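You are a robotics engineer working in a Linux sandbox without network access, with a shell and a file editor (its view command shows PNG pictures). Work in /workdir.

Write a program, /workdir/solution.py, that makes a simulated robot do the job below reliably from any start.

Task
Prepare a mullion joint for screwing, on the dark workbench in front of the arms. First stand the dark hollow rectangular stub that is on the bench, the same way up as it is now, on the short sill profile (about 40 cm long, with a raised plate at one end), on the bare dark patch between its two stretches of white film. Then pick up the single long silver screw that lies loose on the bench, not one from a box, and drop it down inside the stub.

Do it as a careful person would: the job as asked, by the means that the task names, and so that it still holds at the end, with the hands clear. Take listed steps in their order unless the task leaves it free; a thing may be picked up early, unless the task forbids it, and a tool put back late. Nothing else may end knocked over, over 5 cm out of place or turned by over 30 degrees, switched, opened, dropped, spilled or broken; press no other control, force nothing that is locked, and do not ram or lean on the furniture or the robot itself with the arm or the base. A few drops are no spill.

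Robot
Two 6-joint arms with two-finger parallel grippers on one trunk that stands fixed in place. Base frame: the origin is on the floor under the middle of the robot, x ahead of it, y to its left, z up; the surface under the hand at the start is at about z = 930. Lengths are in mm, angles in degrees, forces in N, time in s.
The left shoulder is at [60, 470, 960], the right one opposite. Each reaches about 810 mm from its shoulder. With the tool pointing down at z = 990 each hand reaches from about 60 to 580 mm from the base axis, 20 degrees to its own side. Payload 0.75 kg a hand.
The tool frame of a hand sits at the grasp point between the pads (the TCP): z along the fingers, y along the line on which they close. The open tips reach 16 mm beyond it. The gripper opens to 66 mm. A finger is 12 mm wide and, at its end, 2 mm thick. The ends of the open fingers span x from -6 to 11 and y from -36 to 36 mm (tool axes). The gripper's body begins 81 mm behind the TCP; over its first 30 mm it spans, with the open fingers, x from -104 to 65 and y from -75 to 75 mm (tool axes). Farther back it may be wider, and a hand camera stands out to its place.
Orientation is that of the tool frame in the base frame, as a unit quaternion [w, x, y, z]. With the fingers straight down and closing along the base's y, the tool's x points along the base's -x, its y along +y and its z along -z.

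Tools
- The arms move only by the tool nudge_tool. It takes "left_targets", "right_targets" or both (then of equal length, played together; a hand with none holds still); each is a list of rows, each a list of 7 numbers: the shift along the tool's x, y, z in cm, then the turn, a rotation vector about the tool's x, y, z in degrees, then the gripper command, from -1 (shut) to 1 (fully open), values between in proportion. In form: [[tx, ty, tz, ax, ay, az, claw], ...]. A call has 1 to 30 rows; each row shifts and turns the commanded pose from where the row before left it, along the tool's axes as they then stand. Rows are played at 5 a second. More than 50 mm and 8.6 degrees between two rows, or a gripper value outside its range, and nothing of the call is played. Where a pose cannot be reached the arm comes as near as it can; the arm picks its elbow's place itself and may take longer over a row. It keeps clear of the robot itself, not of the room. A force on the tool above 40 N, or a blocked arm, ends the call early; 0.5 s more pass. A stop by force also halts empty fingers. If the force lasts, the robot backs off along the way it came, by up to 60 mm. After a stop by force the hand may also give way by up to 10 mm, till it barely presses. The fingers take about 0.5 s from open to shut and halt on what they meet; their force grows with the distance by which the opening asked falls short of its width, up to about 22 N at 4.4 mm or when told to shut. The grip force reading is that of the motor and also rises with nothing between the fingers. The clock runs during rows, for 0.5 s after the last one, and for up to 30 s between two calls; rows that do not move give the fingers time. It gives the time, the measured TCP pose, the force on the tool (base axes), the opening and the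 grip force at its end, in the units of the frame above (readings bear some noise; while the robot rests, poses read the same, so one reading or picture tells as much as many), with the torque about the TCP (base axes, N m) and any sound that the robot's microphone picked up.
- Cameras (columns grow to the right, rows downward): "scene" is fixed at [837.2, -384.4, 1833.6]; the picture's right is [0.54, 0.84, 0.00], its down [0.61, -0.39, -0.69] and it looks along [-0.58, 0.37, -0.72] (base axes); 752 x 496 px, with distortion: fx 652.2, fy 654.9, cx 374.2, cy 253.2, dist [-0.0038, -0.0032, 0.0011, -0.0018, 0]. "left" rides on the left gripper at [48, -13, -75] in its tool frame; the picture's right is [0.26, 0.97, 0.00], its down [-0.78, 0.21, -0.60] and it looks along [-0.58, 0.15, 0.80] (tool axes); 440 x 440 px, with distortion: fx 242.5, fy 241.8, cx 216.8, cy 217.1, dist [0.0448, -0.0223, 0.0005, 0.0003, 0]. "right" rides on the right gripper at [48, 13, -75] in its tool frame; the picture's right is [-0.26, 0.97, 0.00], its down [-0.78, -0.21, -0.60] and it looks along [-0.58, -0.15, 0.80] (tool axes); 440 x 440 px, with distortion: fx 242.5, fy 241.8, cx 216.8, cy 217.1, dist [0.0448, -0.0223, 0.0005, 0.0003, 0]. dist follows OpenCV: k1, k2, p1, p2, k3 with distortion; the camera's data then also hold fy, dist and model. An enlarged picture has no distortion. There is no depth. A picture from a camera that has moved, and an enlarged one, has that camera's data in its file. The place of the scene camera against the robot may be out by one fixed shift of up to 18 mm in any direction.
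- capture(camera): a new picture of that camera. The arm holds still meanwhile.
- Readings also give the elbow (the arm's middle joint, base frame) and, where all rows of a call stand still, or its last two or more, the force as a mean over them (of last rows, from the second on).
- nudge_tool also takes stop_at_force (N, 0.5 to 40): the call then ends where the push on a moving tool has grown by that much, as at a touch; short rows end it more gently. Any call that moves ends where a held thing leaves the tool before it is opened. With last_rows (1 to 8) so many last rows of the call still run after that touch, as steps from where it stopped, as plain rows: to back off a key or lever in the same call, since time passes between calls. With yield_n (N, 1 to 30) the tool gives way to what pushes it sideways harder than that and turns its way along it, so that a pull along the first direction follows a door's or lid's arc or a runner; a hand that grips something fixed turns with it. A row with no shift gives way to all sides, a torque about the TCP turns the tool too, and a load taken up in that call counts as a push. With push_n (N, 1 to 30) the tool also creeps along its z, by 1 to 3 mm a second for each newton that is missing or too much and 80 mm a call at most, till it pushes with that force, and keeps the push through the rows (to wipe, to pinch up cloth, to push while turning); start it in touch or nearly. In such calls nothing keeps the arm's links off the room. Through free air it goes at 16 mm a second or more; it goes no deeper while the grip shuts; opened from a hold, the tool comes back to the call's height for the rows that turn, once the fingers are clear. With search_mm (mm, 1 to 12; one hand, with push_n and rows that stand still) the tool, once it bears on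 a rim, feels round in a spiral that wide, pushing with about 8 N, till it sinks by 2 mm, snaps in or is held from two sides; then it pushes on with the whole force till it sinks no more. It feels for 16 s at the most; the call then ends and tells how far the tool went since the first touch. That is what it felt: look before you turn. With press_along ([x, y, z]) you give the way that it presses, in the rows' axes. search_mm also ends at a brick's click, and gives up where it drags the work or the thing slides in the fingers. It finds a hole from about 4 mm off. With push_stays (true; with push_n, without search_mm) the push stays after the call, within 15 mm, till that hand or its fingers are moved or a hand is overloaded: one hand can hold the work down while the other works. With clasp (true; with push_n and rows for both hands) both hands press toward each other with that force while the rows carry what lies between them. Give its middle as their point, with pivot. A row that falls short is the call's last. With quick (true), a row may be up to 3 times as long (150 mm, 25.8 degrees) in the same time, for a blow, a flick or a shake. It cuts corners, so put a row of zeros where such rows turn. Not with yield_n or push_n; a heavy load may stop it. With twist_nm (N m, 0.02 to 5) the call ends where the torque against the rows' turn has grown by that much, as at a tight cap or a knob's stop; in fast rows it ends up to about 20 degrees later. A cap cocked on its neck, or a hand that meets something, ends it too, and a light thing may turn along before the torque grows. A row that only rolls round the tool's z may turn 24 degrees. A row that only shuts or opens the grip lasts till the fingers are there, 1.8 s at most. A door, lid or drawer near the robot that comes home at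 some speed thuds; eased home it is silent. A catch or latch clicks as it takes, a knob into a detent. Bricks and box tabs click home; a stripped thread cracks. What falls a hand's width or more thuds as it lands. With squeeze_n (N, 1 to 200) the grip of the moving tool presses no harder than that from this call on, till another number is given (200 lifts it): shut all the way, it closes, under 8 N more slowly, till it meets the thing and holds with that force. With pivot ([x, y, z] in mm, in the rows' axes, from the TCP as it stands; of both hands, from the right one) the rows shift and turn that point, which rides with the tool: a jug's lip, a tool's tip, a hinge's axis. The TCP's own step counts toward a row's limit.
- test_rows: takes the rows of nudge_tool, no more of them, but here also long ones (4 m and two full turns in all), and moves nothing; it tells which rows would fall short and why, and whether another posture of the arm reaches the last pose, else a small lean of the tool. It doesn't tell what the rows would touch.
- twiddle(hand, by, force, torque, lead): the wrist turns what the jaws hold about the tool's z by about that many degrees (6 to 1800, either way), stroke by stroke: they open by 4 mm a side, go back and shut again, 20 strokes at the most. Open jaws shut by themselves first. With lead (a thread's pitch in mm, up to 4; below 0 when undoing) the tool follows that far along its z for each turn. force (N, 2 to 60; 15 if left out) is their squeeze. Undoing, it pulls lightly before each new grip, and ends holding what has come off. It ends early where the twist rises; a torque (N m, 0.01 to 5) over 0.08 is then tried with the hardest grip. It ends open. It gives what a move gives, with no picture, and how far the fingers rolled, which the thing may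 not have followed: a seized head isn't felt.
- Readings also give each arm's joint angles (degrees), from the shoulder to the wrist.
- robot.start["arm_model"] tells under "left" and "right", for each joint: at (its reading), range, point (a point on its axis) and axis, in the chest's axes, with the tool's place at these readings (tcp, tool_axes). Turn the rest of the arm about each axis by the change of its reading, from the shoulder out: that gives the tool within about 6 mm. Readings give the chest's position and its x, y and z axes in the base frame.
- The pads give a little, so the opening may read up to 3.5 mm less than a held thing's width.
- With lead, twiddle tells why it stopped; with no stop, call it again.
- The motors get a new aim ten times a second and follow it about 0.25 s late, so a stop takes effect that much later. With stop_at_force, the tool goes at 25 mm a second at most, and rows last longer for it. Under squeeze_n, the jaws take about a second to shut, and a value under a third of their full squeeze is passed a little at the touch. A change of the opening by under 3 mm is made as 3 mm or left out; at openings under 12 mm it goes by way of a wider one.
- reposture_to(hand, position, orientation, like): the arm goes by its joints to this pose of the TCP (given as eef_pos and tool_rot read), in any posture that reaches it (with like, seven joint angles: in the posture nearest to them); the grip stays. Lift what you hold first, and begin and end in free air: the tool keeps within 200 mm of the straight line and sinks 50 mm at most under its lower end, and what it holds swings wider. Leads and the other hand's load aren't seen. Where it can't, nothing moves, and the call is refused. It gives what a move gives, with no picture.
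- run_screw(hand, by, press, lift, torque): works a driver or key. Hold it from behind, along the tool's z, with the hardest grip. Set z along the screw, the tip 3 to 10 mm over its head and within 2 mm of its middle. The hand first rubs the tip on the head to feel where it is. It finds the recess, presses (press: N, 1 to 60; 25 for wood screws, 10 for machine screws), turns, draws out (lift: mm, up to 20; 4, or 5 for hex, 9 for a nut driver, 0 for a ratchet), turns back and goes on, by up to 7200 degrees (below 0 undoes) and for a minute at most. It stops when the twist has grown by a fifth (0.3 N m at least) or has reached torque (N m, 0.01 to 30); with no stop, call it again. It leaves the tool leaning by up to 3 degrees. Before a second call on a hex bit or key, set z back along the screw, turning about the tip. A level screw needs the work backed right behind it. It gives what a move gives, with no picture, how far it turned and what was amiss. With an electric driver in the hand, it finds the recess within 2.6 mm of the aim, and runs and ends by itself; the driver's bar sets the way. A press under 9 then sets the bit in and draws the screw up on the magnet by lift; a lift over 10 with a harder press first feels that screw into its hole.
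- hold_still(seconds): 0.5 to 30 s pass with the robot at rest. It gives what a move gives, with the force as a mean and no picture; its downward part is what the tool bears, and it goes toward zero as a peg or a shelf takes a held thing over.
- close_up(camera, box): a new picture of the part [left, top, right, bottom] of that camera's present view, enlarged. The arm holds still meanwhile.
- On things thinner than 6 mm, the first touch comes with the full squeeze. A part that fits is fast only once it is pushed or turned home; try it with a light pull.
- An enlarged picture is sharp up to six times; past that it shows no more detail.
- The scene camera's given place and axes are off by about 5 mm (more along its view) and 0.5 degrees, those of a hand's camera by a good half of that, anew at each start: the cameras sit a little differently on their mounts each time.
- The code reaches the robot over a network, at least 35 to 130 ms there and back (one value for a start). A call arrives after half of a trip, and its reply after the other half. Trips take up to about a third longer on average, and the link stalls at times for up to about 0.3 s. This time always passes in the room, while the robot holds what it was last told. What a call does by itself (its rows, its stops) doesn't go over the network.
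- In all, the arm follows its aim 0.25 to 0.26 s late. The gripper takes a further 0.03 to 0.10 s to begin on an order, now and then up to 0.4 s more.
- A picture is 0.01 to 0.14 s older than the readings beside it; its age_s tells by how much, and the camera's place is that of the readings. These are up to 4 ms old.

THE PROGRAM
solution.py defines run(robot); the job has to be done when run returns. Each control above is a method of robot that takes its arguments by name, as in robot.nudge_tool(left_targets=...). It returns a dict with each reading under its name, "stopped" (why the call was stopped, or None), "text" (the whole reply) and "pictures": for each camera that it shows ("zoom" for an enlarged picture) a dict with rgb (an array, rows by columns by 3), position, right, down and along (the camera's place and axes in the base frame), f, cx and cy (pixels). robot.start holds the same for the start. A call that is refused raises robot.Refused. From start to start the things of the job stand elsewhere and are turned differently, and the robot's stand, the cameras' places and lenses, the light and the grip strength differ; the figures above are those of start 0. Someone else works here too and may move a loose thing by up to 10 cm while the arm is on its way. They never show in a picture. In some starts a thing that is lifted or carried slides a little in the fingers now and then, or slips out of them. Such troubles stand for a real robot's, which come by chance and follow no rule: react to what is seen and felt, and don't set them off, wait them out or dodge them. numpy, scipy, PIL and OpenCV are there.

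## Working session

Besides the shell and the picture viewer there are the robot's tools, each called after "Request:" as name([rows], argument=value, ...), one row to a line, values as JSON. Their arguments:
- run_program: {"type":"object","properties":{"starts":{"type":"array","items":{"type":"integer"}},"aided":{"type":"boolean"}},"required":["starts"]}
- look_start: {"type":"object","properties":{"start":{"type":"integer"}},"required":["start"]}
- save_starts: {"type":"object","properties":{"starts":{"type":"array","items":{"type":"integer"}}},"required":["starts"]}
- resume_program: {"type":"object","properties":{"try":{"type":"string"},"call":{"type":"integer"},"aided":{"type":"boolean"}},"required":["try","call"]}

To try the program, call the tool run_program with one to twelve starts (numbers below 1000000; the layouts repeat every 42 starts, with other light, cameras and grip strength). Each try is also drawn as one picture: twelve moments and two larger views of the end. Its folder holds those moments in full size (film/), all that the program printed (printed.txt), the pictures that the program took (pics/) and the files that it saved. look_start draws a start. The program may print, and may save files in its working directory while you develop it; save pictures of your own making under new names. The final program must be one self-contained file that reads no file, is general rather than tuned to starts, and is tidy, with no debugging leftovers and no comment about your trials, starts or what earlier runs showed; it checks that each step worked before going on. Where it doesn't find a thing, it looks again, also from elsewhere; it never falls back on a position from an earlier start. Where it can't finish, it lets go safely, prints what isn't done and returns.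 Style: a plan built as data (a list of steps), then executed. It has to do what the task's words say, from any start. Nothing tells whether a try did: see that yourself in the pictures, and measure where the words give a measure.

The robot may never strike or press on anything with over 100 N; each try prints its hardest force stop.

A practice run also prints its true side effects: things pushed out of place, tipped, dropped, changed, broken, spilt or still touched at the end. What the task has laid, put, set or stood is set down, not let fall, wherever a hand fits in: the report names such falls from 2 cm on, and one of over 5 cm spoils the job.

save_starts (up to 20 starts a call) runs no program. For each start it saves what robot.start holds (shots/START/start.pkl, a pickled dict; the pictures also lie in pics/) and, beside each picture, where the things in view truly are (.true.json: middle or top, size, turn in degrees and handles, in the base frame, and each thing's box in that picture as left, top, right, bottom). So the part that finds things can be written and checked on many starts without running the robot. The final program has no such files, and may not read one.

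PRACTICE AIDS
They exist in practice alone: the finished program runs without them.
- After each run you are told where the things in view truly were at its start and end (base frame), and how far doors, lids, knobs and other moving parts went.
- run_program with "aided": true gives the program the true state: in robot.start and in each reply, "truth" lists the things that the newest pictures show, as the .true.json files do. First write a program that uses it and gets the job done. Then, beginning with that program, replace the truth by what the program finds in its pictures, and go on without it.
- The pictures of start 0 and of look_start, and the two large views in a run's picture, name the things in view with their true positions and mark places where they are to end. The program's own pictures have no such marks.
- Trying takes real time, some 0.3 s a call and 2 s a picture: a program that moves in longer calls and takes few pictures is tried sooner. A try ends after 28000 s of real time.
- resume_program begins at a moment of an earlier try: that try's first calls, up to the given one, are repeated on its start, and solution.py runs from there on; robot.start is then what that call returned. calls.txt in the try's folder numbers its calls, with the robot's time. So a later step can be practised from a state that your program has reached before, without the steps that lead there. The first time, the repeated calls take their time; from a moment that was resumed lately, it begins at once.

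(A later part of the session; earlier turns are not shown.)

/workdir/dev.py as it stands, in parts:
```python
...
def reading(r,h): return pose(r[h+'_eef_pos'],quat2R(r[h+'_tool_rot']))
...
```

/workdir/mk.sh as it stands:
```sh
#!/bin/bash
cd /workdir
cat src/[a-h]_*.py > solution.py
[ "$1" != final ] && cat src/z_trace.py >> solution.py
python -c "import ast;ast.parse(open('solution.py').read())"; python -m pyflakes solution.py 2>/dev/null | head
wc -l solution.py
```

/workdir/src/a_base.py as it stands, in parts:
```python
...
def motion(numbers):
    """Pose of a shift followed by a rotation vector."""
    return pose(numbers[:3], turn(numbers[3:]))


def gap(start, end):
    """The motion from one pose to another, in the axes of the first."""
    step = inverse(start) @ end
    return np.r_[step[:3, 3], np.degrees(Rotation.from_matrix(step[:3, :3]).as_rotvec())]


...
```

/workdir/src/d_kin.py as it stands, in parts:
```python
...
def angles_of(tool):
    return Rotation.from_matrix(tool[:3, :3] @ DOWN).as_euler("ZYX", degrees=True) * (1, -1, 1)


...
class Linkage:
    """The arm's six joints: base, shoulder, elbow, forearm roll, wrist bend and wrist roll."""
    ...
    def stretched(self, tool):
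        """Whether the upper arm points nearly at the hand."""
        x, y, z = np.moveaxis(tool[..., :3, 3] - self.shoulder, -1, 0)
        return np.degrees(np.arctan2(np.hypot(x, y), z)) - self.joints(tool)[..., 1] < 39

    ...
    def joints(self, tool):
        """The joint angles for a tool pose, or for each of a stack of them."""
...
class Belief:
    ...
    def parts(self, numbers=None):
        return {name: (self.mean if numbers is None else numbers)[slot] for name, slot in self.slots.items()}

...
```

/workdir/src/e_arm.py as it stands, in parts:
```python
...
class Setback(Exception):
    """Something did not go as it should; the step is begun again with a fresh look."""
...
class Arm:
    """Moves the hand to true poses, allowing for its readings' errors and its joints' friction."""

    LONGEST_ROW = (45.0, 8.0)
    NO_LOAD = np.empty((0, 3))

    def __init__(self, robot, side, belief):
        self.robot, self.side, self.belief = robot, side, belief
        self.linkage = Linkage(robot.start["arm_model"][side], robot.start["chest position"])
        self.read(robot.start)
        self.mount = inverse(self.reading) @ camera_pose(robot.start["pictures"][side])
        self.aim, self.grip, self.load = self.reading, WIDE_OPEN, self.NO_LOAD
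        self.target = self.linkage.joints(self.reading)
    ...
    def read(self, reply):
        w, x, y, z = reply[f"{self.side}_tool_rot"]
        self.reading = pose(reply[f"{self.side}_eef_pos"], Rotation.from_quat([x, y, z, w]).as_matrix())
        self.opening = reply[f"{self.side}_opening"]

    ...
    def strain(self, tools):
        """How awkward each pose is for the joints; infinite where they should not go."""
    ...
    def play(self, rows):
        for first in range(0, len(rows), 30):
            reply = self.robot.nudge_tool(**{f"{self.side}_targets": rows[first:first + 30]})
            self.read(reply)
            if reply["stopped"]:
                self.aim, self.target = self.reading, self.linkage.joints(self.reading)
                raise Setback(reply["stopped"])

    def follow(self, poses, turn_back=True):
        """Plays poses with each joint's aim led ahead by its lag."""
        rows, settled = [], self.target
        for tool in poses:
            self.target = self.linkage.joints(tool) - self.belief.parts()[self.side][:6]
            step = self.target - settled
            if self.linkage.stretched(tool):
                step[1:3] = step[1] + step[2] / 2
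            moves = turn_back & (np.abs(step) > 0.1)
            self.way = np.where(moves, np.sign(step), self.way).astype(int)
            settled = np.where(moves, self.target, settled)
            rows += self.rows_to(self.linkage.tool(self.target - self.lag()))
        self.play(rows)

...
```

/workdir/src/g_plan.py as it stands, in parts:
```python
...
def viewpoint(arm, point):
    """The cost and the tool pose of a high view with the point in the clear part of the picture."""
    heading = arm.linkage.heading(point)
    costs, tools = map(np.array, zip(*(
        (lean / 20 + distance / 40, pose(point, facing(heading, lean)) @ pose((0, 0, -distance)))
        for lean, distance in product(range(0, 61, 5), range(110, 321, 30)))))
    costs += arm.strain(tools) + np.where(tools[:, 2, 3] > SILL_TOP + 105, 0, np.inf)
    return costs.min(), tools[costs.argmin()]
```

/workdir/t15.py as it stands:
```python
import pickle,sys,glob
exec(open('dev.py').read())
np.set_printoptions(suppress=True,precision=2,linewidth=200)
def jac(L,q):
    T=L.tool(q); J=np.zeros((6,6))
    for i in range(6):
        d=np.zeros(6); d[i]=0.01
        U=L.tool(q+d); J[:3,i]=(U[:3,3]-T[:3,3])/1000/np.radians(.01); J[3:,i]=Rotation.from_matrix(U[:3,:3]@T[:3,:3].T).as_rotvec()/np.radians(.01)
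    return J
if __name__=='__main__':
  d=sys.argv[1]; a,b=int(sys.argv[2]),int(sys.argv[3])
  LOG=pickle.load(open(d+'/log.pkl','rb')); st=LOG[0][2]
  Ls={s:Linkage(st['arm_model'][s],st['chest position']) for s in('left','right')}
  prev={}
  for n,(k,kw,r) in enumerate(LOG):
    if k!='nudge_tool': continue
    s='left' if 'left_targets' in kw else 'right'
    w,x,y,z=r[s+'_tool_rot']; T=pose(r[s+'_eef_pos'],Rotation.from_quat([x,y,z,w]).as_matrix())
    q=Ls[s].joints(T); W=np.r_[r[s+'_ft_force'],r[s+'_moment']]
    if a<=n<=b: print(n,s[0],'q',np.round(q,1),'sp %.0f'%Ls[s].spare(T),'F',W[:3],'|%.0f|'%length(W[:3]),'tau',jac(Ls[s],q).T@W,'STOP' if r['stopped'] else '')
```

Request:
run_program(starts=[11,29,35,41,39], aided=true)

```text
start 11: the program ran to its end; ended at 139 s after 52 calls; force stops 17, the hardest at 60 N; side effects: none; picture: runs/013_start11/film.png
truly, at the start (base frame, mm): grey mullion stub middle [384.0, 69.0, 955.0], turned -171.0 degrees; sill profile top top [600.0, -10.0, 975.0], turned 180.0 degrees; long screw middle [503.0, -210.0, 934.0], turned 84.0 degrees; grey mullion stub bore top [388.0, 70.0, 930.0], turned -171.0 degrees; sill end channel middle [598.0, 103.0, 959.0], slid to 9.0 (shut 0.0, open 20.0); front sill screw middle [600.0, -200.0, 964.0], turned 180.0 degrees; short sill profile middle [600.0, -100.0, 952.0], turned 180.0 degrees; rear sill screw middle [600.0, -260.0, 964.0], turned 180.0 degrees
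truly, at the end (base frame, mm): grey mullion stub middle [415.0, 68.0, 955.0], turned -158.0 degrees; sill profile top top [600.0, -10.0, 975.0], turned 180.0 degrees; long screw middle [503.0, -210.0, 934.0], turned 84.0 degrees; grey mullion stub bore top [418.0, 69.0, 930.0], turned -158.0 degrees; short sill profile middle [600.0, -100.0, 952.0], turned 180.0 degrees; sill end channel middle [598.0, 103.0, 959.0], slid to 9.0 (shut 0.0, open 20.0); grey air screwdriver direction switch middle [610.0, -440.0, 953.0], slid to 0.0 (shut 0.0, open 12.0); scrap tin middle [610.0, -580.0, 960.0], turned 180.0 degrees; front sill screw middle [600.0, -200.0, 964.0], turned 180.0 degrees; rear sill screw middle [600.0, -260.0, 964.0], turned 180.0 degrees; grey air screwdriver middle [723.0, -409.0, 947.0], turned 90.0 degrees; grey air screwdriver trigger middle [674.0, -407.0, 950.0], slid to -0.0 (shut 0.0, open 6.0)
truly, parts that move: sill end channel slides from 0 (shut) to 20 (open) mm: 9 at the start, 9 to 9 on the way, 9 at the end; grey air screwdriver direction switch slides from 0 (shut) to 12 (open) mm: 0 at the start, 0 to 0 on the way, 0 at the end; grey air screwdriver spindle turns from 0 (shut) to 360 (open) degrees: 0 at the start, 0 to 0 on the way, 0 at the end; grey air screwdriver trigger slides from 0 (shut) to 6 (open) mm: -0 at the start, -0 to -0 on the way, -0 at the end; second connector far cheek slides from 0 (shut) to 3 (open) mm: 3.2 at the start, 3.2 to 3.2 on the way, 3.2 at the end; second connector screw turns from 0 (shut) to 1800 (open) degrees: 1800 at the start, 1800 to 1800 on the way, 1800 at the end; second connector near cheek slides from 0 (shut) to 3 (open) mm: 3.2 at the start, 3.2 to 3.2 on the way, 3.2 at the end
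Trying to stand the stub on the bare patch: stopped in row 27 (left hand): the force on the tool passed its limit at 40 N (the readings are from after the stop); the commanded pose is now the measured one
Trying to stand the stub on the bare patch: stopped in row 3 (left hand): the force on the tool passed its limit at 40 N (the readings are from after the stop); the commanded pose is now the measured one
Trying to stand the stub on the bare patch: stopped in row 3 (left hand): the force on the tool passed its limit at 41 N (the readings are from after the stop); the commanded pose is now the measured one
Trying to stand the stub on the bare patch: stopped in row 3 (left hand): the force on the tool passed its limit at 47 N (the readings are from after the stop); the commanded pose is now the measured one
Trying to stand the stub on the bare patch: stopped in row 3 (left hand): the force on the tool passed its limit at 60 N (the readings are from after the stop); the commanded pose is now the measured one
Trying to stand the stub on the bare patch: stopped in row 3 (left hand): the force on the tool passed its limit at 46 N (the readings are from after the stop); the commanded pose is now the measured one
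Trying to stand the stub on the bare patch: stopped in row 3 (left hand): the force on the tool passed its limit at 44 N (the readings are from after the stop); the commanded pose is now the measured one
Trying to stand the stub on the bare patch: stopped in row 3 (left hand): the force on the tool passed its limit at 48 N (the readings are from after the stop); the commanded pose is now the measured one
Done: find the sill and the stub
Done: find the screw
NOT DONE: stand the stub on the bare patch
NOT DONE: drop the screw into the stub
NOT DONE: take the hands clear

start 29: the program ran to its end; ended at 124 s after 66 calls; force stops 0; side effects: none; picture: runs/013_start29/film.png
truly, at the start (base frame, mm): grey mullion stub middle [434.0, -45.0, 955.0], turned 1.0 degrees; sill profile top top [650.0, -60.0, 975.0], turned 180.0 degrees; long screw middle [536.0, -239.0, 934.0], turned 84.0 degrees; front sill screw middle [650.0, -250.0, 964.0], turned 180.0 degrees; short sill profile middle [650.0, -150.0, 952.0], turned 180.0 degrees; rear sill screw middle [650.0, -310.0, 964.0], turned 180.0 degrees
truly, at the end (base frame, mm): grey mullion stub middle [655.0, -45.0, 1000.0], turned 18.0 degrees; sill profile top top [650.0, -60.0, 975.0], turned 180.0 degrees; long screw middle [643.0, -46.0, 978.0], turned 20.0 degrees; grey mullion stub bore top [651.0, -47.0, 975.0], turned 18.0 degrees; grey air screwdriver direction switch middle [660.0, -490.0, 953.0], slid to 0.0 (shut 0.0, open 12.0); rear sill screw middle [650.0, -310.0, 964.0], turned -180.0 degrees
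truly, parts that move: grey air screwdriver direction switch slides from 0 (shut) to 12 (open) mm: 0 at the start, 0 to 0 on the way, 0 at the end; sill end channel slides from 0 (shut) to 20 (open) mm: 9 at the start, 9 to 9 on the way, 9 at the end; second connector far cheek slides from 0 (shut) to 3 (open) mm: 3.2 at the start, 3.2 to 3.2 on the way, 3.2 at the end; grey air screwdriver spindle turns from 0 (shut) to 360 (open) degrees: 0 at the start, 0 to 0 on the way, 0 at the end; second connector screw turns from 0 (shut) to 1800 (open) degrees: 1800 at the start, 1800 to 1800 on the way, 1800 at the end; grey air screwdriver trigger slides from 0 (shut) to 6 (open) mm: -0 at the start, -0 to -0 on the way, -0 at the end; spray bottle trigger turns from 0 (shut) to 20 (open) degrees: -0 at the start, -0 to -0 on the way, -0 at the end; second connector near cheek slides from 0 (shut) to 3 (open) mm: 3.2 at the start, 3.2 to 3.2 on the way, 3.2 at the end
Done: find the sill and the stub
Done: find the screw
Done: stand the stub on the bare patch
Done: drop the screw into the stub
Done: take the hands clear

start 35: the program ran to its end; ended at 553 s after 257 calls; force stops 5, the hardest at 40 N; side effects: none; picture: runs/013_start35/film.png
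truly, at the start (base frame, mm): grey mullion stub middle [439.0, 11.0, 955.0], turned 40.0 degrees; sill profile top top [650.0, 40.0, 975.0], turned 180.0 degrees; long screw middle [519.0, -131.0, 934.0], turned -81.0 degrees; grey mullion stub bore top [436.0, 8.0, 930.0], turned 40.0 degrees; front sill screw middle [650.0, -150.0, 964.0], turned 180.0 degrees; sill end channel middle [648.0, 154.0, 959.0], slid to 9.0 (shut 0.0, open 20.0); short sill profile middle [650.0, -50.0, 952.0], turned 180.0 degrees; rear sill screw middle [650.0, -210.0, 964.0], turned 180.0 degrees
truly, at the end (base frame, mm): grey mullion stub middle [646.0, 56.0, 1000.0], turned -12.0 degrees; sill profile top top [650.0, 40.0, 975.0], turned 180.0 degrees; long screw middle [638.0, 54.0, 979.0], turned -20.0 degrees; grey mullion stub bore top [643.0, 57.0, 975.0], turned -12.0 degrees
truly, parts that move: sill end channel slides from 0 (shut) to 20 (open) mm: 9 at the start, 9 to 9 on the way, 9 at the end; second connector far cheek slides from 0 (shut) to 3 (open) mm: 3.2 at the start, 3.2 to 3.2 on the way, 3.2 at the end; second connector screw turns from 0 (shut) to 1800 (open) degrees: 1800 at the start, 1800 to 1800 on the way, 1800 at the end; second connector near cheek slides from 0 (shut) to 3 (open) mm: 3.2 at the start, 3.2 to 3.2 on the way, 3.2 at the end; grey air screwdriver spindle turns from 0 (shut) to 360 (open) degrees: 0 at the start, 0 to 0 on the way, 0 at the end; grey air screwdriver direction switch slides from 0 (shut) to 12 (open) mm: 0 at the start, 0 to 0 on the way, 0 at the end; grey air screwdriver trigger slides from 0 (shut) to 6 (open) mm: -0 at the start, -0 to -0 on the way, -0 at the end
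Trying to find the sill and the stub: stopped in row 4 (left hand): the force on the tool passed its limit at 40 N (the readings are from after the stop); the commanded pose is now the measured one
Trying to stand the stub on the bare patch: the stub is not to be seen where it was
Trying to find the sill and the stub: stopped in row 30 (right hand): the force on the tool passed its limit at 40 N (the readings are from after the stop); the commanded pose is now the measured one
Trying to stand the stub on the bare patch: stopped in row 3 (right hand): the force on the tool passed its limit at 40 N (the readings are from after the stop); the commanded pose is now the measured one
Trying to stand the stub on the bare patch: stopped in row 7 (left hand): the held thing left the tool; the commanded pose is now the measured one
Trying to drop the screw into the stub: the screw is not to be seen where it was
Trying to drop the screw into the stub: the screw is not to be seen where it was
Trying to drop the screw into the stub: the screw is not to be seen where it was
Trying to drop the screw into the stub: stopped in row 6 (right hand): the force on the tool passed its limit at 40 N (the readings are from after the stop); the commanded pose is now the measured one
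Done: find the sill and the stub
Done: find the screw
Done: stand the stub on the bare patch
Done: drop the screw into the stub
Done: take the hands clear

start 41: the program ran to its end; ended at 113 s after 65 calls; force stops 0; side effects: none; picture: runs/013_start41/film.png
truly, at the start (base frame, mm): grey mullion stub middle [408.0, 101.0, 955.0], turned -77.0 degrees; sill profile top top [550.0, 140.0, 975.0], turned 180.0 degrees; long screw middle [398.0, -55.0, 934.0], turned 26.0 degrees; sill end channel middle [548.0, 254.0, 959.0], slid to 9.0 (shut 0.0, open 20.0); scrap tin middle [560.0, -430.0, 960.0], turned -180.0 degrees; black-topped battery middle [575.0, -573.0, 953.0], turned -95.0 degrees; short sill profile middle [550.0, 50.0, 952.0], turned 180.0 degrees; front sill screw middle [550.0, -50.0, 964.0], turned 180.0 degrees; grey air screwdriver middle [673.0, -259.0, 947.0], turned 90.0 degrees; second connector far cheek middle [630.0, 381.0, 947.0], slid to 3.2 (shut 0.0, open 3.0); second connector screw middle [630.0, 400.0, 959.0], turned to 1800.0 degrees (shut 0.0, open 1800.0); rear sill screw middle [550.0, -110.0, 964.0], turned 180.0 degrees; mullion connector middle [630.0, 400.0, 945.0], turned 180.0 degrees
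truly, at the end (base frame, mm): grey mullion stub middle [550.0, 157.0, 1000.0], turned 0.0 degrees; sill profile top top [550.0, 140.0, 975.0], turned 180.0 degrees; long screw middle [539.0, 159.0, 978.0], turned -3.0 degrees; grey mullion stub bore top [546.0, 157.0, 975.0], turned 0.0 degrees; scrap tin middle [560.0, -430.0, 960.0], turned -180.0 degrees; black-topped battery middle [575.0, -573.0, 953.0], turned -95.0 degrees; hand screwdriver middle [645.0, 549.0, 945.0], turned -12.0 degrees; sill end channel middle [548.0, 254.0, 959.0], slid to 9.0 (shut 0.0, open 20.0); second connector screw middle [630.0, 400.0, 959.0], turned to 1800.0 degrees (shut 0.0, open 1800.0); second connector near cheek middle [630.0, 419.0, 947.0], slid to 3.2 (shut 0.0, open 3.0); mullion connector middle [630.0, 400.0, 945.0], turned 180.0 degrees; second connector far cheek middle [630.0, 381.0, 947.0], slid to 3.2 (shut 0.0, open 3.0); grey air screwdriver middle [673.0, -259.0, 947.0], turned 90.0 degrees
truly, parts that move: sill end channel slides from 0 (shut) to 20 (open) mm: 9 at the start, 9 to 9 on the way, 9 at the end; second connector far cheek slides from 0 (shut) to 3 (open) mm: 3.2 at the start, 3.2 to 3.2 on the way, 3.2 at the end; second connector screw turns from 0 (shut) to 1800 (open) degrees: 1800 at the start, 1800 to 1800 on the way, 1800 at the end; second connector near cheek slides from 0 (shut) to 3 (open) mm: 3.2 at the start, 3.2 to 3.2 on the way, 3.2 at the end; grey air screwdriver spindle turns from 0 (shut) to 360 (open) degrees: 0 at the start, 0 to 0 on the way, 0 at the end; grey air screwdriver direction switch slides from 0 (shut) to 12 (open) mm: 0 at the start, 0 to 0 on the way, 0 at the end; grey air screwdriver trigger slides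 from 0 (shut) to 6 (open) mm: -0 at the start, -0 to -0 on the way, -0 at the end; spray bottle trigger turns from 0 (shut) to 20 (open) degrees: -0 at the start, -0 to -0 on the way, -0 at the end
Done: find the sill and the stub
Done: find the screw
Done: stand the stub on the bare patch
Done: drop the screw into the stub
Done: take the hands clear

start 39: the program ran to its end; ended at 210 s after 106 calls; force stops 0; side effects: none; picture: runs/013_start39/film.png
truly, at the start (base frame, mm): grey mullion stub middle [437.0, 105.0, 955.0], turned 136.0 degrees; sill profile top top [650.0, 40.0, 975.0], turned 180.0 degrees; long screw middle [548.0, -171.0, 934.0], turned 112.0 degrees; grey mullion stub bore top [440.0, 102.0, 930.0], turned 136.0 degrees; front sill screw middle [650.0, -150.0, 964.0], turned 180.0 degrees; short sill profile middle [650.0, -50.0, 952.0], turned 180.0 degrees; rear sill screw middle [650.0, -210.0, 964.0], turned 180.0 degrees
truly, at the end (base frame, mm): grey mullion stub middle [652.0, 53.0, 1000.0], turned 163.0 degrees; sill profile top top [650.0, 40.0, 975.0], turned 180.0 degrees; long screw middle [548.0, -171.0, 934.0], turned 112.0 degrees; grey mullion stub bore top [656.0, 52.0, 975.0], turned 163.0 degrees
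truly, parts that move: sill end channel slides from 0 (shut) to 20 (open) mm: 9 at the start, 9 to 9 on the way, 9 at the end; second connector far cheek slides from 0 (shut) to 3 (open) mm: 3.2 at the start, 3.2 to 3.2 on the way, 3.2 at the end; second connector screw turns from 0 (shut) to 1800 (open) degrees: 1800 at the start, 1800 to 1800 on the way, 1800 at the end; second connector near cheek slides from 0 (shut) to 3 (open) mm: 3.2 at the start, 3.2 to 3.2 on the way, 3.2 at the end; grey air screwdriver direction switch slides from 0 (shut) to 12 (open) mm: 0 at the start, 0 to 0 on the way, 0 at the end; grey air screwdriver spindle turns from 0 (shut) to 360 (open) degrees: 0 at the start, 0 to 0 on the way, 0 at the end
Trying to drop the screw into the stub: the screw is not to be seen where it was
Trying to drop the screw into the stub: no hand can take the screw to its goal from where it is
Trying to drop the screw into the stub: no hand can take the screw to its goal from where it is
Trying to drop the screw into the stub: no hand can take the screw to its goal from where it is
Trying to drop the screw into the stub: no hand can take the screw to its goal from where it is
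Trying to drop the screw into the stub: no hand can take the screw to its goal from where it is
Trying to drop the screw into the stub: no hand can take the screw to its goal from where it is
Trying to drop the screw into the stub: no hand can take the screw to its goal from where it is
Trying to drop the screw into the stub: no hand can take the screw to its goal from where it is
Trying to drop the screw into the stub: no hand can take the screw to its goal from where it is
Done: find the sill and the stub
Done: find the screw
Done: stand the stub on the bare patch
NOT DONE: drop the screw into the stub
NOT DONE: take the hands clear
```

```bash
cd /workdir; awk '$1>=22 && $1<=42' runs/013_start11/trace.txt | cut -c1-150 | grep -v -E 'record|sight|truth screw'; python t15.py runs/013_start11 30 42
```

```text
 23  85.3     moved l 37 [225.8 75.0 1014.4 | -20.3 -16.2 -8.2] err [-143.7  -85.4  -85. ] op 66.0 F [  8. -12.   5.]
 24  85.3       truth  stub [384.0, 69.0, 955.0] -171.0 tilt 0
 27  98.0     moved l 61 [104.0 282.6 1025.7 | 25.0 -23.0 12.7] err [-195.9 -187.4 -144.4] op 66.0 F [  5. -10.   1.]
 28 102.2     moved r 18 [350.0 -130.2 1096.4 | 49.0 15.2 -0.4] err [-1.2  3.1  2.2] op 66.0 F [12. 15.  9.]
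 29 102.2       truth  stub [384.0, 69.0, 955.0] -171.0 tilt 0
 30 109.3     moved l 21 [97.8 289.4 1021.8 | 26.1 -25.0 13.9] err [-202.1 -180.6 -148.3] op 66.0 F [  6. -10.   2.]
 31 113.6     moved r 18 [300.9 -470.5 1168.8 | 0.5 -0.3 0.6] err [ 1.  -0.5 -1.3] op 66.0 F [11. -0.  9.]
 32 113.6       truth  stub [384.0, 69.0, 955.0] -171.0 tilt 0
 33 113.6     screws scene [('0.94', '[505.9 -216.4 933.5 y84.2]'), ('0.28', '[532.2 -258.8 933.5 y93.7]')]
 34 113.6     screws scene []
 35 113.6     screws scene []
 35 113.6 PICK_UP stub
 35 113.6   leg stub left cost 11.8 [0.0 0.0 -22.0 | 180.0 55.0 0.0] 66.0 [-5.0 0.0 50.0 y80.0]
 35 113.6 SURVEY
 36 120.3 STOPPED stopped in row 27 (left hand): the force on the tool passed its limit at 40 N (the readings are from after the stop); the commanded 
 36 120.3 RECOVER
 36 120.3 LET_GO
 36 120.3     grip 66.0 -> 66.0 [249.7 6.3 859.3 | -17.1 -9.5 -1.0]
 37 121.5 STOPPED stopped in row 3 (left hand): the force on the tool passed its limit at 43 N (the readings are from after the stop); the commanded p
 37 121.5 PICK_UP stub
 37 121.5   leg stub left cost 11.8 [0.0 0.0 -22.0 | 180.0 55.0 0.0] 66.0 [-5.0 0.0 50.0 y80.0]
 37 121.5 SURVEY
 38 122.7 STOPPED stopped in row 3 (left hand): the force on the tool passed its limit at 40 N (the readings are from after the stop); the commanded p
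 38 122.7 RECOVER
 38 122.7 LET_GO
 38 122.7     grip 66.0 -> 66.0 [252.5 12.9 855.4 | -13.5 -10.6 2.1]
 39 123.8 STOPPED stopped in row 3 (left hand): the force on the tool passed its limit at 41 N (the readings are from after the stop); the commanded p
 39 123.8 PICK_UP stub
 39 123.8   leg stub left cost 11.8 [0.0 0.0 -22.0 | 180.0 55.0 0.0] 66.0 [-5.0 0.0 50.0 y80.0]
 39 123.8 SURVEY
 40 125.1 STOPPED stopped in row 3 (left hand): the force on the tool passed its limit at 41 N (the readings are from after the stop); the commanded p
 40 125.1 RECOVER
 40 125.1 LET_GO
 40 125.1     grip 66.0 -> 66.0 [257.1 9.1 854.2 | -10.1 -10.1 2.9]
 41 126.2 STOPPED stopped in row 3 (left hand): the force on the tool passed its limit at 40 N (the readings are from after the stop); the commanded p
 41 126.2 PICK_UP stub
 41 126.2   leg stub left cost 11.8 [0.0 0.0 -22.0 | 180.0 55.0 0.0] 66.0 [-5.0 0.0 50.0 y80.0]
 41 126.2 SURVEY
 42 127.4 STOPPED stopped in row 3 (left hand): the force on the tool passed its limit at 47 N (the readings are from after the stop); the commanded p
 42 127.4 RECOVER
 42 127.4 LET_GO
 42 127.4     grip 66.0 -> 66.0 [260.0 5.9 853.3 | -6.8 -9.4 3.7]
30 l q [-55.1 -11.9 113.9 -17.2  98.6 -83.9] sp 275 F [ 5.7 -9.7  1.7] |11| tau [ 0.69 -0.07 -3.53 -0.49 -2.47 -0.01] 
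31 r q [ -0.6  -7.4  76.7  -2.2 110.   -1.4] sp 131 F [10.7 -0.1  9. ] |14| tau [ 0.09 -0.29 -3.89  0.03 -2.5   0.  ] 
36 l q [-65.   50.7  58.4  -3.4  78.7 -52.6] sp 77 F [ 3.3 -8.8 -0.6] |9| tau [-0.29 -1.1  -3.05 -0.13 -2.3   0.06] STOP
37 l q [-64.8  51.1  58.3  -2.5  80.7 -54.7] sp 77 F [  4.5 -10.    1.8] |11| tau [ 0.03 -1.54 -3.22 -0.13 -1.62 -0.04] STOP
38 l q [-64.7  52.   57.1  -2.5  81.5 -56. ] sp 74 F [  5.7 -11.7   4.1] |14| tau [ 0.31 -3.67 -5.13  0.25 -2.7  -0.17] STOP
39 l q [-64.7  52.7  55.9  -2.   81.7 -58.4] sp 71 F [  7.  -17.2   4.9] |19| tau [-0.07 -4.32 -6.57  0.11 -3.41 -0.39] STOP
40 l q [-64.6  53.1  55.1  -2.1  82.2 -59.4] sp 69 F [-6.9  7.3  0.8] |10| tau [-1.7  -0.64  1.31  0.15  0.64  0.01] STOP
41 l q [-64.7  53.8  54.1  -1.3  82.4 -62.5] sp 66 F [  4.6 -11.    2.5] |12| tau [ 0.22 -2.73 -4.27  0.07 -2.47 -0.48] STOP
42 l q [-64.7  54.   53.6  -1.5  82.7 -63. ] sp 65 F [-3.   4.6 -1.6] |6| tau [-0.29  1.2   1.78 -0.18  0.83 -0.1 ] STOP
```

View /workdir/runs/013_start11/film.png

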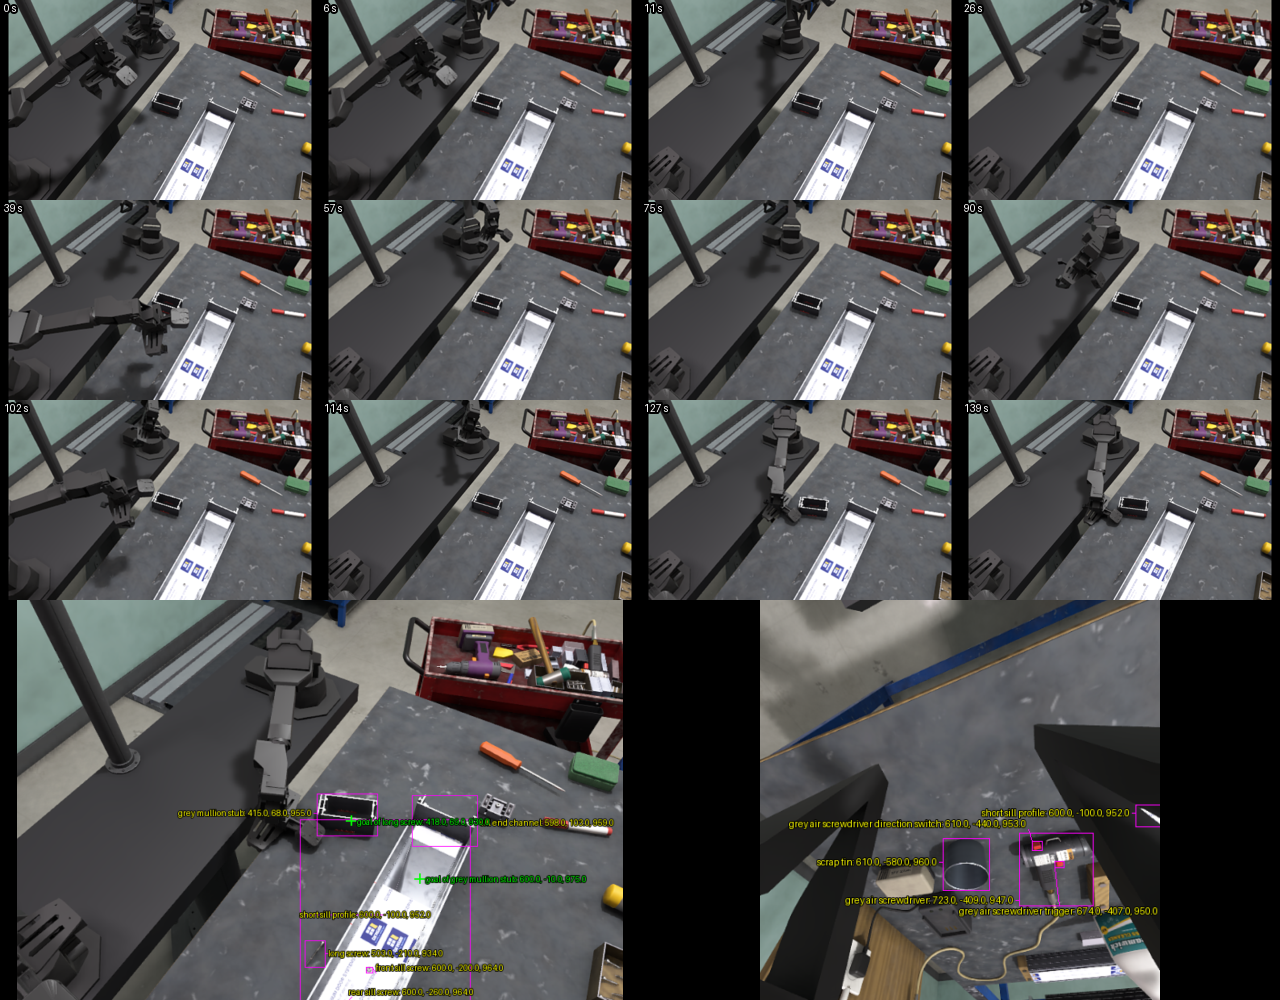

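```bash
cd /workdir; awk '$1<=23' runs/013_start11/trace.txt | cut -c1-150 | grep -v -E 'record|truth'; python - <<'EOF'
import pickle,re
L=pickle.load(open('runs/013_start11/log.pkl','rb'))
for n in range(1,24):
    k,kw,r=L[n]
    if k=='nudge_tool': print(n,len(list(kw.values())[0]),r['stopped'],'|',r['text'].split('\n')[0][:400])
print(L[4][2]['text'][:1500])
print(L[0][2]['arm_model']['left']['range'])
EOF
```

```text
  1   0.0     sight scene rim seen 1.00 agr 0.99 n 172
  1   0.0     sight scene film seen 1.00 agr 0.31 n 66
  1   0.0     sight left rim seen 1.00 agr 0.99 n 171
  1   0.0     sight scene rim seen 1.00 agr 0.99 n 172
  3   6.0     moved l 35 [256.3 246.7 1210.7 | -5.0 -2.6 -3.8] err [ -43.6 -223.3   40.6] op 66.0 F [  9. -10.  14.]
  4  11.4     moved r 24 [299.1 -470.3 1169.9 | 0.5 0.6 1.1] err [-0.8 -0.3 -0.2] op 66.0 F [-6.  1. -7.]
  5  11.4     sight scene film seen 1.00 agr 0.29 n 62
  7  18.8     moved l 50 [275.0 125.7 976.1 | -7.0 -0.8 -5.3] err [-214.8  -63.6 -107.9] op 66.0 F [ 8. -8.  4.]
  8  18.8     sight left rim seen 0.56 agr 0.98 n 95
  8  18.8     sight left film seen 0.29 agr 0.39 n 24
 10  27.0     moved l 26 [27.5 304.8 1170.9 | 27.5 -29.6 11.5] err [-272.4 -165.2    0.8] op 66.0 F [ 1. -9.  6.]
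 12  38.7     moved r 52 [492.5 -142.7 1085.7 | 36.7 25.0 0.2] err [-0.2  0.6  1.6] op 66.0 F [20. 15. 10.]
 13  38.7     sight right film seen 0.49 agr 0.93 n 98
 15  50.8     moved r 51 [298.3 -471.1 1168.6 | 0.2 0.0 0.3] err [-1.6 -1.1 -1.5] op 66.0 F [12.  1.  9.]
 16  57.2     moved l 23 [215.4 326.8 1000.0 | 13.8 -11.4 4.7] err [-291.4  -61.2  -94.2] op 66.0 F [10. -5.  5.]
 17  57.2     sight left film seen 0.18 agr 0.13 n 5
 18  63.4     moved l 18 [34.3 320.9 1165.7 | 27.3 -27.4 12.0] err [-265.6 -149.1   -4.4] op 66.0 F [ 1. -8.  7.]
 19  69.1     moved r 25 [509.1 -341.9 1093.4 | 15.8 15.1 0.1] err [ 1.4  0.2 -0.8] op 66.0 F [20.  6. 11.]
 20  69.1     sight right film seen 0.31 agr 0.60 n 39
 21  75.4     moved r 25 [298.8 -471.7 1169.6 | 0.1 -0.1 0.1] err [-1.1 -1.7 -0.5] op 66.0 F [11.  2. 10.]
 23  85.3     moved l 37 [225.8 75.0 1014.4 | -20.3 -16.2 -8.2] err [-143.7  -85.4  -85. ] op 66.0 F [  8. -12.   5.]
2 30 None | time_s: 4.4
3 5 None | time_s: 6.0
4 24 None | time_s: 11.4
6 30 None | time_s: 13.2
7 25 None | time_s: 18.8
9 30 None | time_s: 26.2
10 1 None | time_s: 27.0
11 30 None | time_s: 33.7
12 22 None | time_s: 38.7
14 30 None | time_s: 46.0
15 21 None | time_s: 50.8
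16 29 None | time_s: 57.2
18 24 None | time_s: 63.4
19 25 None | time_s: 69.1
21 25 None | time_s: 75.4
22 30 None | time_s: 82.1
23 13 None | time_s: 85.3
time_s: 11.4
left_eef_pos: [267.7, 259.2, 1207.9]
left_tool_rot: [-0.009, -0.028, 1.0, -0.005]
left_ft_force: [5.7, -8.2, 8.2]
left_moment: [0.23, 0.09, 0.0]
left_opening: 66.0
left_finger_force: 0.1
left_joint angles: [44.6, -5.0, 0.0, 66.4, 1.4, 118.9, 48.4]
left_elbow: [83.8, 447.0, 1264.1]
right_eef_pos: [299.1, -470.3, 1169.9]
right_tool_rot: [0.005, -0.004, 1.0, 0.01]
right_ft_force: [-5.6, 1.0, -6.8]
right_moment: [-0.05, -0.47, -0.07]
right_opening: 66.0
right_finger_force: 0.1
right_joint angles: [-1.1, -19.3, 0.0, 88.5, 1.2, 110.4, -1.1]
right_elbow: [17.0, -469.2, 1263.0]
right joints allow a turn about the tool's z of: [170.0, -170.0]
chest position: [-0.1, -0.0, 960.1]
chest axes: [[1.0, 0.0, 0.0], [0.0, 1.0, 0.0], [0.0, 0.0, 1.0]]
[[-175.0, 175.0], [-104.0, 70.0], [0.0, 0.0], [2.0, 178.0], [-175.0, 175.0], [-105.0, 126.0], [-175.0, 175.0]]
```

```bash
cd /workdir; cat > t18.py <<'EOF'
from dev import *
import sys
L=pickle.load(open(sys.argv[1]+'/log.pkl','rb')); st=L[0][2]; s=sys.argv[2]
K=Linkage(st['arm_model'][s],st['chest position']); aim=reading(st,s); print(aim[:3,3],K.joints(aim),K.stretched(aim))
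for n in range(1,int(sys.argv[3])+1):
    k,kw,r=L[n]
    if k=='nudge_tool' and s+'_targets' in kw:
        for i,row in enumerate(kw[s+'_targets']):
            aim=aim@motion(np.array(row[:6])*(10,10,10,1,1,1)); 
            if n>=int(sys.argv[4]): print(n,i,aim[:3,3],angles_of(aim),K.joints(aim),K.stretched(aim))
        print('read',n,reading(r,s)[:3,3],r['text'].split('\n')[:1],[l for l in r['text'].split('\n') if not l.startswith(('left_','right_','chest','time'))])
EOF
python t18.py runs/013_start11 left 3 0; python - <<'EOF'
import pickle
L=pickle.load(open('/workdir/runs/013_start11/log.pkl','rb')); print(L[2][2]['text']); print(L[2][2].keys())
EOF
```

```text
[ 272.3  101.  1166. ] [-60.   33.4  26.5  -0.2 120.7 -60. ] True
2 0 [ 269.5  108.7 1184. ] [-0.1  0.7 -1.3] [-59.9  31.8  25.1  -0.  121.6 -59.8] True
2 1 [ 269.5  108.7 1184. ] [-0.1  0.7 -1.3] [-59.9  31.8  25.1  -0.  121.6 -59.8] True
2 2 [ 263.9  115.5 1192.1] [ 0.3  0.3 -1.4] [-59.9  30.7  25.1  -0.5 122.8 -60.4] True
2 3 [ 259.4  123.  1200.1] [ 0.3  0.3 -1.4] [-59.9  29.5  25.1  -0.6 124.  -60.5] True
2 4 [ 254.7  130.6 1207.9] [ 0.4  0.2 -1.4] [-59.9  28.4  25.1  -0.6 125.1 -60.6] True
2 5 [ 250.   138.4 1215.5] [ 0.5  0.2 -1.4] [-59.9  27.3  25.1  -0.7 126.3 -60.8] True
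2 6 [ 245.2  146.3 1223. ] [ 0.5  0.1 -1.4] [-59.9  26.1  25.1  -0.8 127.5 -60.9] True
2 7 [ 240.3  154.4 1230.2] [ 0.6  0.  -1.4] [-59.9  25.   25.1  -0.9 128.7 -61. ] True
2 8 [ 235.4  162.5 1237.2] [ 0.6 -0.  -1.4] [-59.9  23.8  25.1  -0.9 129.8 -61.1] True
2 9 [ 230.5  170.8 1244.1] [ 0.7 -0.1 -1.4] [-59.9  22.7  25.1  -1.  131.  -61.2] True
2 10 [ 225.4  179.2 1250.8] [ 0.7 -0.1 -1.4] [-59.9  21.6  25.1  -1.1 132.2 -61.3] True
2 11 [ 220.3  187.7 1257.2] [ 0.8 -0.2 -1.4] [-59.9  20.4  25.1  -1.1 133.3 -61.5] True
2 12 [ 215.2  196.4 1263.5] [ 0.8 -0.2 -1.4] [-59.9  19.3  25.1  -1.2 134.5 -61.6] True
2 13 [ 215.2  196.4 1263.5] [ 0.8 -0.2 -1.4] [-59.9  19.3  25.1  -1.2 134.5 -61.6] True
2 14 [ 227.8  182.8 1242. ] [ 0.7 -0.9  0.7] [-59.4  20.9  28.3  -0.6 131.8 -60.5] True
2 15 [ 234.5  177.8 1232.5] [ 0.7 -0.8  0.8] [-59.   20.9  30.6  -0.4 129.5 -59.9] True
2 16 [ 241.1  173.3 1222.8] [ 0.7 -0.7  0.9] [-58.5  20.9  33.   -0.2 127.2 -59.3] True
2 17 [ 247.7  169.2 1212.7] [ 0.7 -0.6  1. ] [-58.   20.9  35.3   0.  124.9 -58.7] True
2 18 [ 254.1  165.6 1202.4] [ 0.6 -0.5  1.1] [-57.6  20.9  37.6   0.2 122.6 -58.1] True
2 19 [ 260.8  163.4 1192.9] [ 0.7 -0.4  1.2] [-56.9  21.   39.7   0.4 120.6 -57.4] True
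2 20 [ 267.5  161.7 1183.2] [ 0.7 -0.3  1.3] [-56.3  21.   41.8   0.5 118.5 -56.7] True
2 21 [ 274.   160.5 1173.3] [ 0.7 -0.2  1.4] [-55.6  21.   43.9   0.7 116.5 -56.1] False
2 22 [ 280.4  159.6 1163.3] [ 0.7 -0.2  1.6] [-55.   21.   46.    0.8 114.4 -55.4] False
2 23 [ 278.9  194.7 1174.9] [1.3 1.1 0.4] [-52.1  14.2  52.7   1.2 112.8 -52.9] False
2 24 [ 281.3  224.1 1174.1] [1.8 1.2 0.8] [-48.8   9.8  58.2   1.5 111.8 -50.1] False
2 25 [ 283.4  253.6 1173.4] [2.4 1.2 1.2] [-45.2   5.9  62.8   1.8 111.3 -46.9] False
2 26 [ 285.5  283.  1172.8] [3.  1.3 1.5] [-41.    2.5  66.7   2.1 111.  -43.3] False
2 27 [ 287.4  312.5 1172.3] [3.7 1.2 1.9] [-36.3  -0.6  69.9   2.4 111.  -39.2] False
2 28 [ 289.   341.9 1172. ] [4.3 1.2 2.3] [-31.2  -3.2  72.5   2.8 111.1 -34.5] False
2 29 [ 289.3  371.9 1171.7] [5.  0.7 2.9] [-25.4  -5.3  74.5   3.1 111.6 -29.3] False
read 2 [ 247.5  142.6 1214.8] ['time_s: 4.4'] ['left hand out of reach, approached as far as the arm can: row 8 (row 8: joint 5 at its end (1 is at the shoulder); short by 13.0 mm and 0.0 degrees)', "left joints allow a turn about the tool's z of: [230.0, -110.0]"]
3 0 [ 290.6  401.1 1171.5] [5.6 0.6 3.2] [-19.2  -6.9  76.    3.4 111.7 -23.6] False
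3 1 [ 291.7  430.1 1171.4] [6.3 0.4 3.5] [-12.7  -8.   76.9   3.7 111.8 -17.6] False
3 2 [ 292.8  459.  1171.4] [6.9 0.2 3.7] [ -5.8  -8.4  77.3   3.9 111.7 -11.3] False
3 3 [ 301.2  487.8 1170.8] [7.5 0.1 3.9] [  1.   -7.1  76.3   4.1 111.1  -5. ] False
3 4 [ 301.2  487.8 1170.8] [7.5 0.1 3.9] [  1.   -7.1  76.3   4.1 111.1  -5. ] False
read 3 [ 267.9  258.9 1208.1] ['time_s: 6.0'] ["left joints allow a turn about the tool's z of: [220.0, -120.0]"]
time_s: 4.4
left_eef_pos: [247.5, 142.6, 1214.8]
left_tool_rot: [0.001, -0.003, 1.0, -0.01]
left_ft_force: [11.9, -19.0, 17.7]
left_moment: [0.07, 0.07, -0.05]
left_opening: 66.0
left_finger_force: 0.2
left_joint angles: [59.9, 14.6, 0.0, 38.7, 0.6, 125.8, 60.7]
left_elbow: [126.9, 355.0, 1235.2]
left hand out of reach, approached as far as the arm can: row 8 (row 8: joint 5 at its end (1 is at the shoulder); short by 13.0 mm and 0.0 degrees)
right_eef_pos: [265.5, -117.7, 1166.5]
right_tool_rot: [-0.002, 0.0, 1.0, -0.005]
right_ft_force: [-3.8, -7.6, -8.1]
right_moment: [0.28, -0.12, 0.03]
right_opening: 66.0
right_finger_force: 0.2
right_joint angles: [59.8, 16.5, 0.0, 46.6, 0.0, 117.5, 59.7]
right_elbow: [131.9, -347.0, 1231.1]
left joints allow a turn about the tool's z of: [230.0, -110.0]
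chest position: [-0.1, -0.0, 960.1]
chest axes: [[1.0, 0.0, 0.0], [0.0, 1.0, 0.0], [0.0, 0.0, 1.0]]
dict_keys(['stopped', 'text', 'time_s', 'left_eef_pos', 'left_tool_rot', 'left_ft_force', 'left_moment', 'left_opening', 'left_finger_force', 'left_joint angles', 'left_elbow', 'left hand out of reach, approached as far as the arm can', 'right_eef_pos', 'right_tool_rot', 'right_ft_force', 'right_moment', 'right_opening', 'right_finger_force', 'right_joint angles', 'right_elbow', "left joints allow a turn about the tool's z of", 'chest position', 'chest axes', 'truth', 'pictures'])
```

```bash
cd /workdir; python - <<'EOF'
def sub(f,a,b):
    s=open(f).read(); assert s.count(a)==1,(f,a,s.count(a)); open(f,'w').write(s.replace(a,b))
sub('src/e_arm.py','''            if reply["stopped"]:
                self.aim, self.target = self.reading, self.linkage.joints(self.reading)
                raise Setback(reply["stopped"])
''','''            if reply["stopped"] or "out of reach" in reply["text"]:
                self.aim, self.target = self.reading, self.linkage.joints(self.reading)
                raise Setback(reply["stopped"] or f"the {self.side} hand could not reach a pose")
        if length(gap(self.aim, self.reading)[:3]) > 70:
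            self.aim, self.target = self.reading, self.linkage.joints(self.reading)
            raise Setback(f"the {self.side} hand did not follow")
''')
sub('src/e_arm.py','''            self.target = self.linkage.joints(tool) - self.belief.parts()[self.side][:6]
''','''            self.target = np.clip(self.linkage.joints(tool) - self.belief.parts()[self.side][:6], *self.LIMITS)
''')
sub('src/e_arm.py','''    NO_LOAD =''','''    LIMITS = ((-165, -80, 8, -170, 8, -170), (165, 77, 160, 170, 121, 170))
    NO_LOAD =''')
sub('src/g_plan.py','''    costs += arm.strain(tools) + np.where''','''    costs += arm.strain(tools) + 2 * arm.linkage.stretched(tools) + np.where''')
EOF
./mk.sh; python - <<'EOF'
import pickle,glob
for d in sorted(glob.glob('/workdir/runs/01[1-3]*')):
    L=pickle.load(open(d+'/log.pkl','rb'))
    o=[(n,[l[55:140] for l in r['text'].split('\n') if 'out of reach' in l]) for n,(k,kw,r) in enumerate(L) if 'out of reach' in r['text']]
    print(d[-12:],len(o),o[:3])
    print(set(key for k,kw,r in L for key in r if not key.startswith(('left_','right_','chest','time','truth','pictures','stopped','text','arm_model')) and 'allow a turn' not in key))
EOF
python - <<'EOF'
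import pickle
L=pickle.load(open('/workdir/runs/013_start11/log.pkl','rb')); m=L[0][2]['arm_model']['left']
for k,v in m.items(): print(k,v)
EOF
```

```text
1328 solution.py
s/011_start0 0 []
{'2.42 times; it has an f, cx and cy of its own', 'taken', '2.20 times; it has an f, cx and cy of its own', '2.85 times; it has an f, cx and cy of its own', '3.29 times; it has an f, cx and cy of its own'}
/012_start11 0 []
{'2.73 times; it has an f, cx and cy of its own', '2.46 times; it has an f, cx and cy of its own', 'taken', 'stops so far', '3.17 times; it has an f, cx and cy of its own'}
s/012_start2 0 []
{'2.67 times; it has an f, cx and cy of its own', 'taken', '2.07 times; it has an f, cx and cy of its own', '2.25 times; it has an f, cx and cy of its own', '2.62 times; it has an f, cx and cy of its own', '3.36 times; it has an f, cx and cy of its own', '2.54 times; it has an f, cx and cy of its own'}
/012_start23 0 []
{'3.87 times; it has an f, cx and cy of its own', 'taken', '2.12 times; it has an f, cx and cy of its own', '4.49 times; it has an f, cx and cy of its own', '3.04 times; it has an f, cx and cy of its own'}
/012_start25 0 []
{'2.05 times; it has an f, cx and cy of its own', 'taken', '3.34 times; it has an f, cx and cy of its own', '3.28 times; it has an f, cx and cy of its own', '3.32 times; it has an f, cx and cy of its own'}
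/012_start29 0 []
{'2.31 times; it has an f, cx and cy of its own', 'taken', '3.19 times; it has an f, cx and cy of its own', '3.02 times; it has an f, cx and cy of its own', 'stops so far', '2.36 times; it has an f, cx and cy of its own', '2.99 times; it has an f, cx and cy of its own', '3.18 times; it has an f, cx and cy of its own'}
/012_start35 0 []
{'2.94 times; it has an f, cx and cy of its own', '2.03 times; it has an f, cx and cy of its own', '2.00 times; it has an f, cx and cy of its own', '2.34 times; it has an f, cx and cy of its own', '2.02 times; it has an f, cx and cy of its own', 'taken', 'stops so far', '2.68 times; it has an f, cx and cy of its own'}
/013_start11 3 [(2, ['n: row 8 (row 8: joint 5 at its end (1 is at the shoulder); short by 13.0 mm and 0.0 ']), (6, ['n: row 3 (row 3: joint 5 at its end (1 is at the shoulder); short by 20.0 mm and 0.0 ']), (25, ['n: row 15 (row 15: the arm is stretched; short by 11.0 mm and 0.0 degrees)'])]
{'2.56 times; it has an f, cx and cy of its own', 'taken', 'stops so far', '3.34 times; it has an f, cx and cy of its own', 'left hand out of reach, approached as far as the arm can', '2.57 times; it has an f, cx and cy of its own'}
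/013_start29 0 []
{'taken', '3.19 times; it has an f, cx and cy of its own', '3.02 times; it has an f, cx and cy of its own', '2.35 times; it has an f, cx and cy of its own', '2.99 times; it has an f, cx and cy of its own'}
/013_start35 14 [(2, ['n: row 8 (row 8: joint 5 at its end (1 is at the shoulder); short by 6.0 mm and 0.0 d']), (4, ['an: row 5 (row 5: joint 5 at its end (1 is at the shoulder); short by 12.0 mm and 0.0']), (8, ['n: row 2 (row 2: joint 5 at its end (1 is at the shoulder); short by 42.0 mm and 0.0 '])]
{'right hand out of reach, approached as far as the arm can', '1.02 times; it has an f, cx and cy of its own', 'taken', '2.48 times; it has an f, cx and cy of its own', '2.66 times; it has an f, cx and cy of its own', '2.35 times; it has an f, cx and cy of its own', '2.68 times; it has an f, cx and cy of its own', '2.39 times; it has an f, cx and cy of its own', '2.02 times; it has an f, cx and cy of its own', 'stops so far', '2.21 times; it has an f, cx and cy of its own', '2.34 times; it has an f, cx and cy of its own', '2.46 times; it has an f, cx and cy of its own', '2.18 times; it has an f, cx and cy of its own', '1.01 times; it has an f, cx and cy of its own', '2.94 times; it has an f, cx and cy of its own', '2.92 times; it has an f, cx and cy of its own', 'left hand out of reach, approached as far as the arm can', '2.16 times; it has an f, cx and cy of its own'}
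/013_start39 16 [(3, ['an: row 7 (row 7: joint 5 at its end (1 is at the shoulder); short by 9.0 mm and 0.0 ']), (9, ['an: row 3 (row 3: joint 5 at its end (1 is at the shoulder); short by 38.0 mm and 1.0']), (12, ['an: row 1 (row 1: joint 5 at its end (1 is at the shoulder); short by 35.0 mm and 0.0'])]
{'2.93 times; it has an f, cx and cy of its own', 'right hand out of reach, approached as far as the arm can', '2.79 times; it has an f, cx and cy of its own', 'taken', '3.58 times; it has an f, cx and cy of its own', '4.08 times; it has an f, cx and cy of its own', '4.05 times; it has an f, cx and cy of its own', '1.70 times; it has an f, cx and cy of its own', '2.78 times; it has an f, cx and cy of its own'}
/013_start41 0 []
{'1.97 times; it has an f, cx and cy of its own', 'taken', '3.20 times; it has an f, cx and cy of its own', '3.70 times; it has an f, cx and cy of its own', '2.45 times; it has an f, cx and cy of its own'}
at [60.05, 22.18, 0.0, 37.73, 0.11, 120.74, 60.02]
range [[-175.0, 175.0], [-104.0, 70.0], [0.0, 0.0], [2.0, 178.0], [-175.0, 175.0], [-105.0, 126.0], [-175.0, 175.0]]
point [[60.0, 470.0, -48.0], [60.0, 470.0, 0.0], [60.0, 470.0, 0.0], [144.1, 324.1, 255.3], [230.4, 174.2, 355.6], [273.6, 99.2, 405.8], [272.9, 100.1, 301.0]]
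axis [[0.0, 0.0, -1.0], [0.8665, 0.4992, 0.0], [0.0, 0.0, 0.0], [0.8665, 0.4992, 0.0], [-0.4319, 0.7497, -0.5015], [0.867, 0.4984, -0.0017], [0.007, -0.0089, 0.9999]]
slides [False, False, False, False, False, False, False]
tcp [272.3, 101.0, 206.0]
tool_axes [[-1.0, 0.0008, 0.0063], [0.0008, 1.0, 0.0089], [-0.0062, 0.0089, -0.9999]]
```

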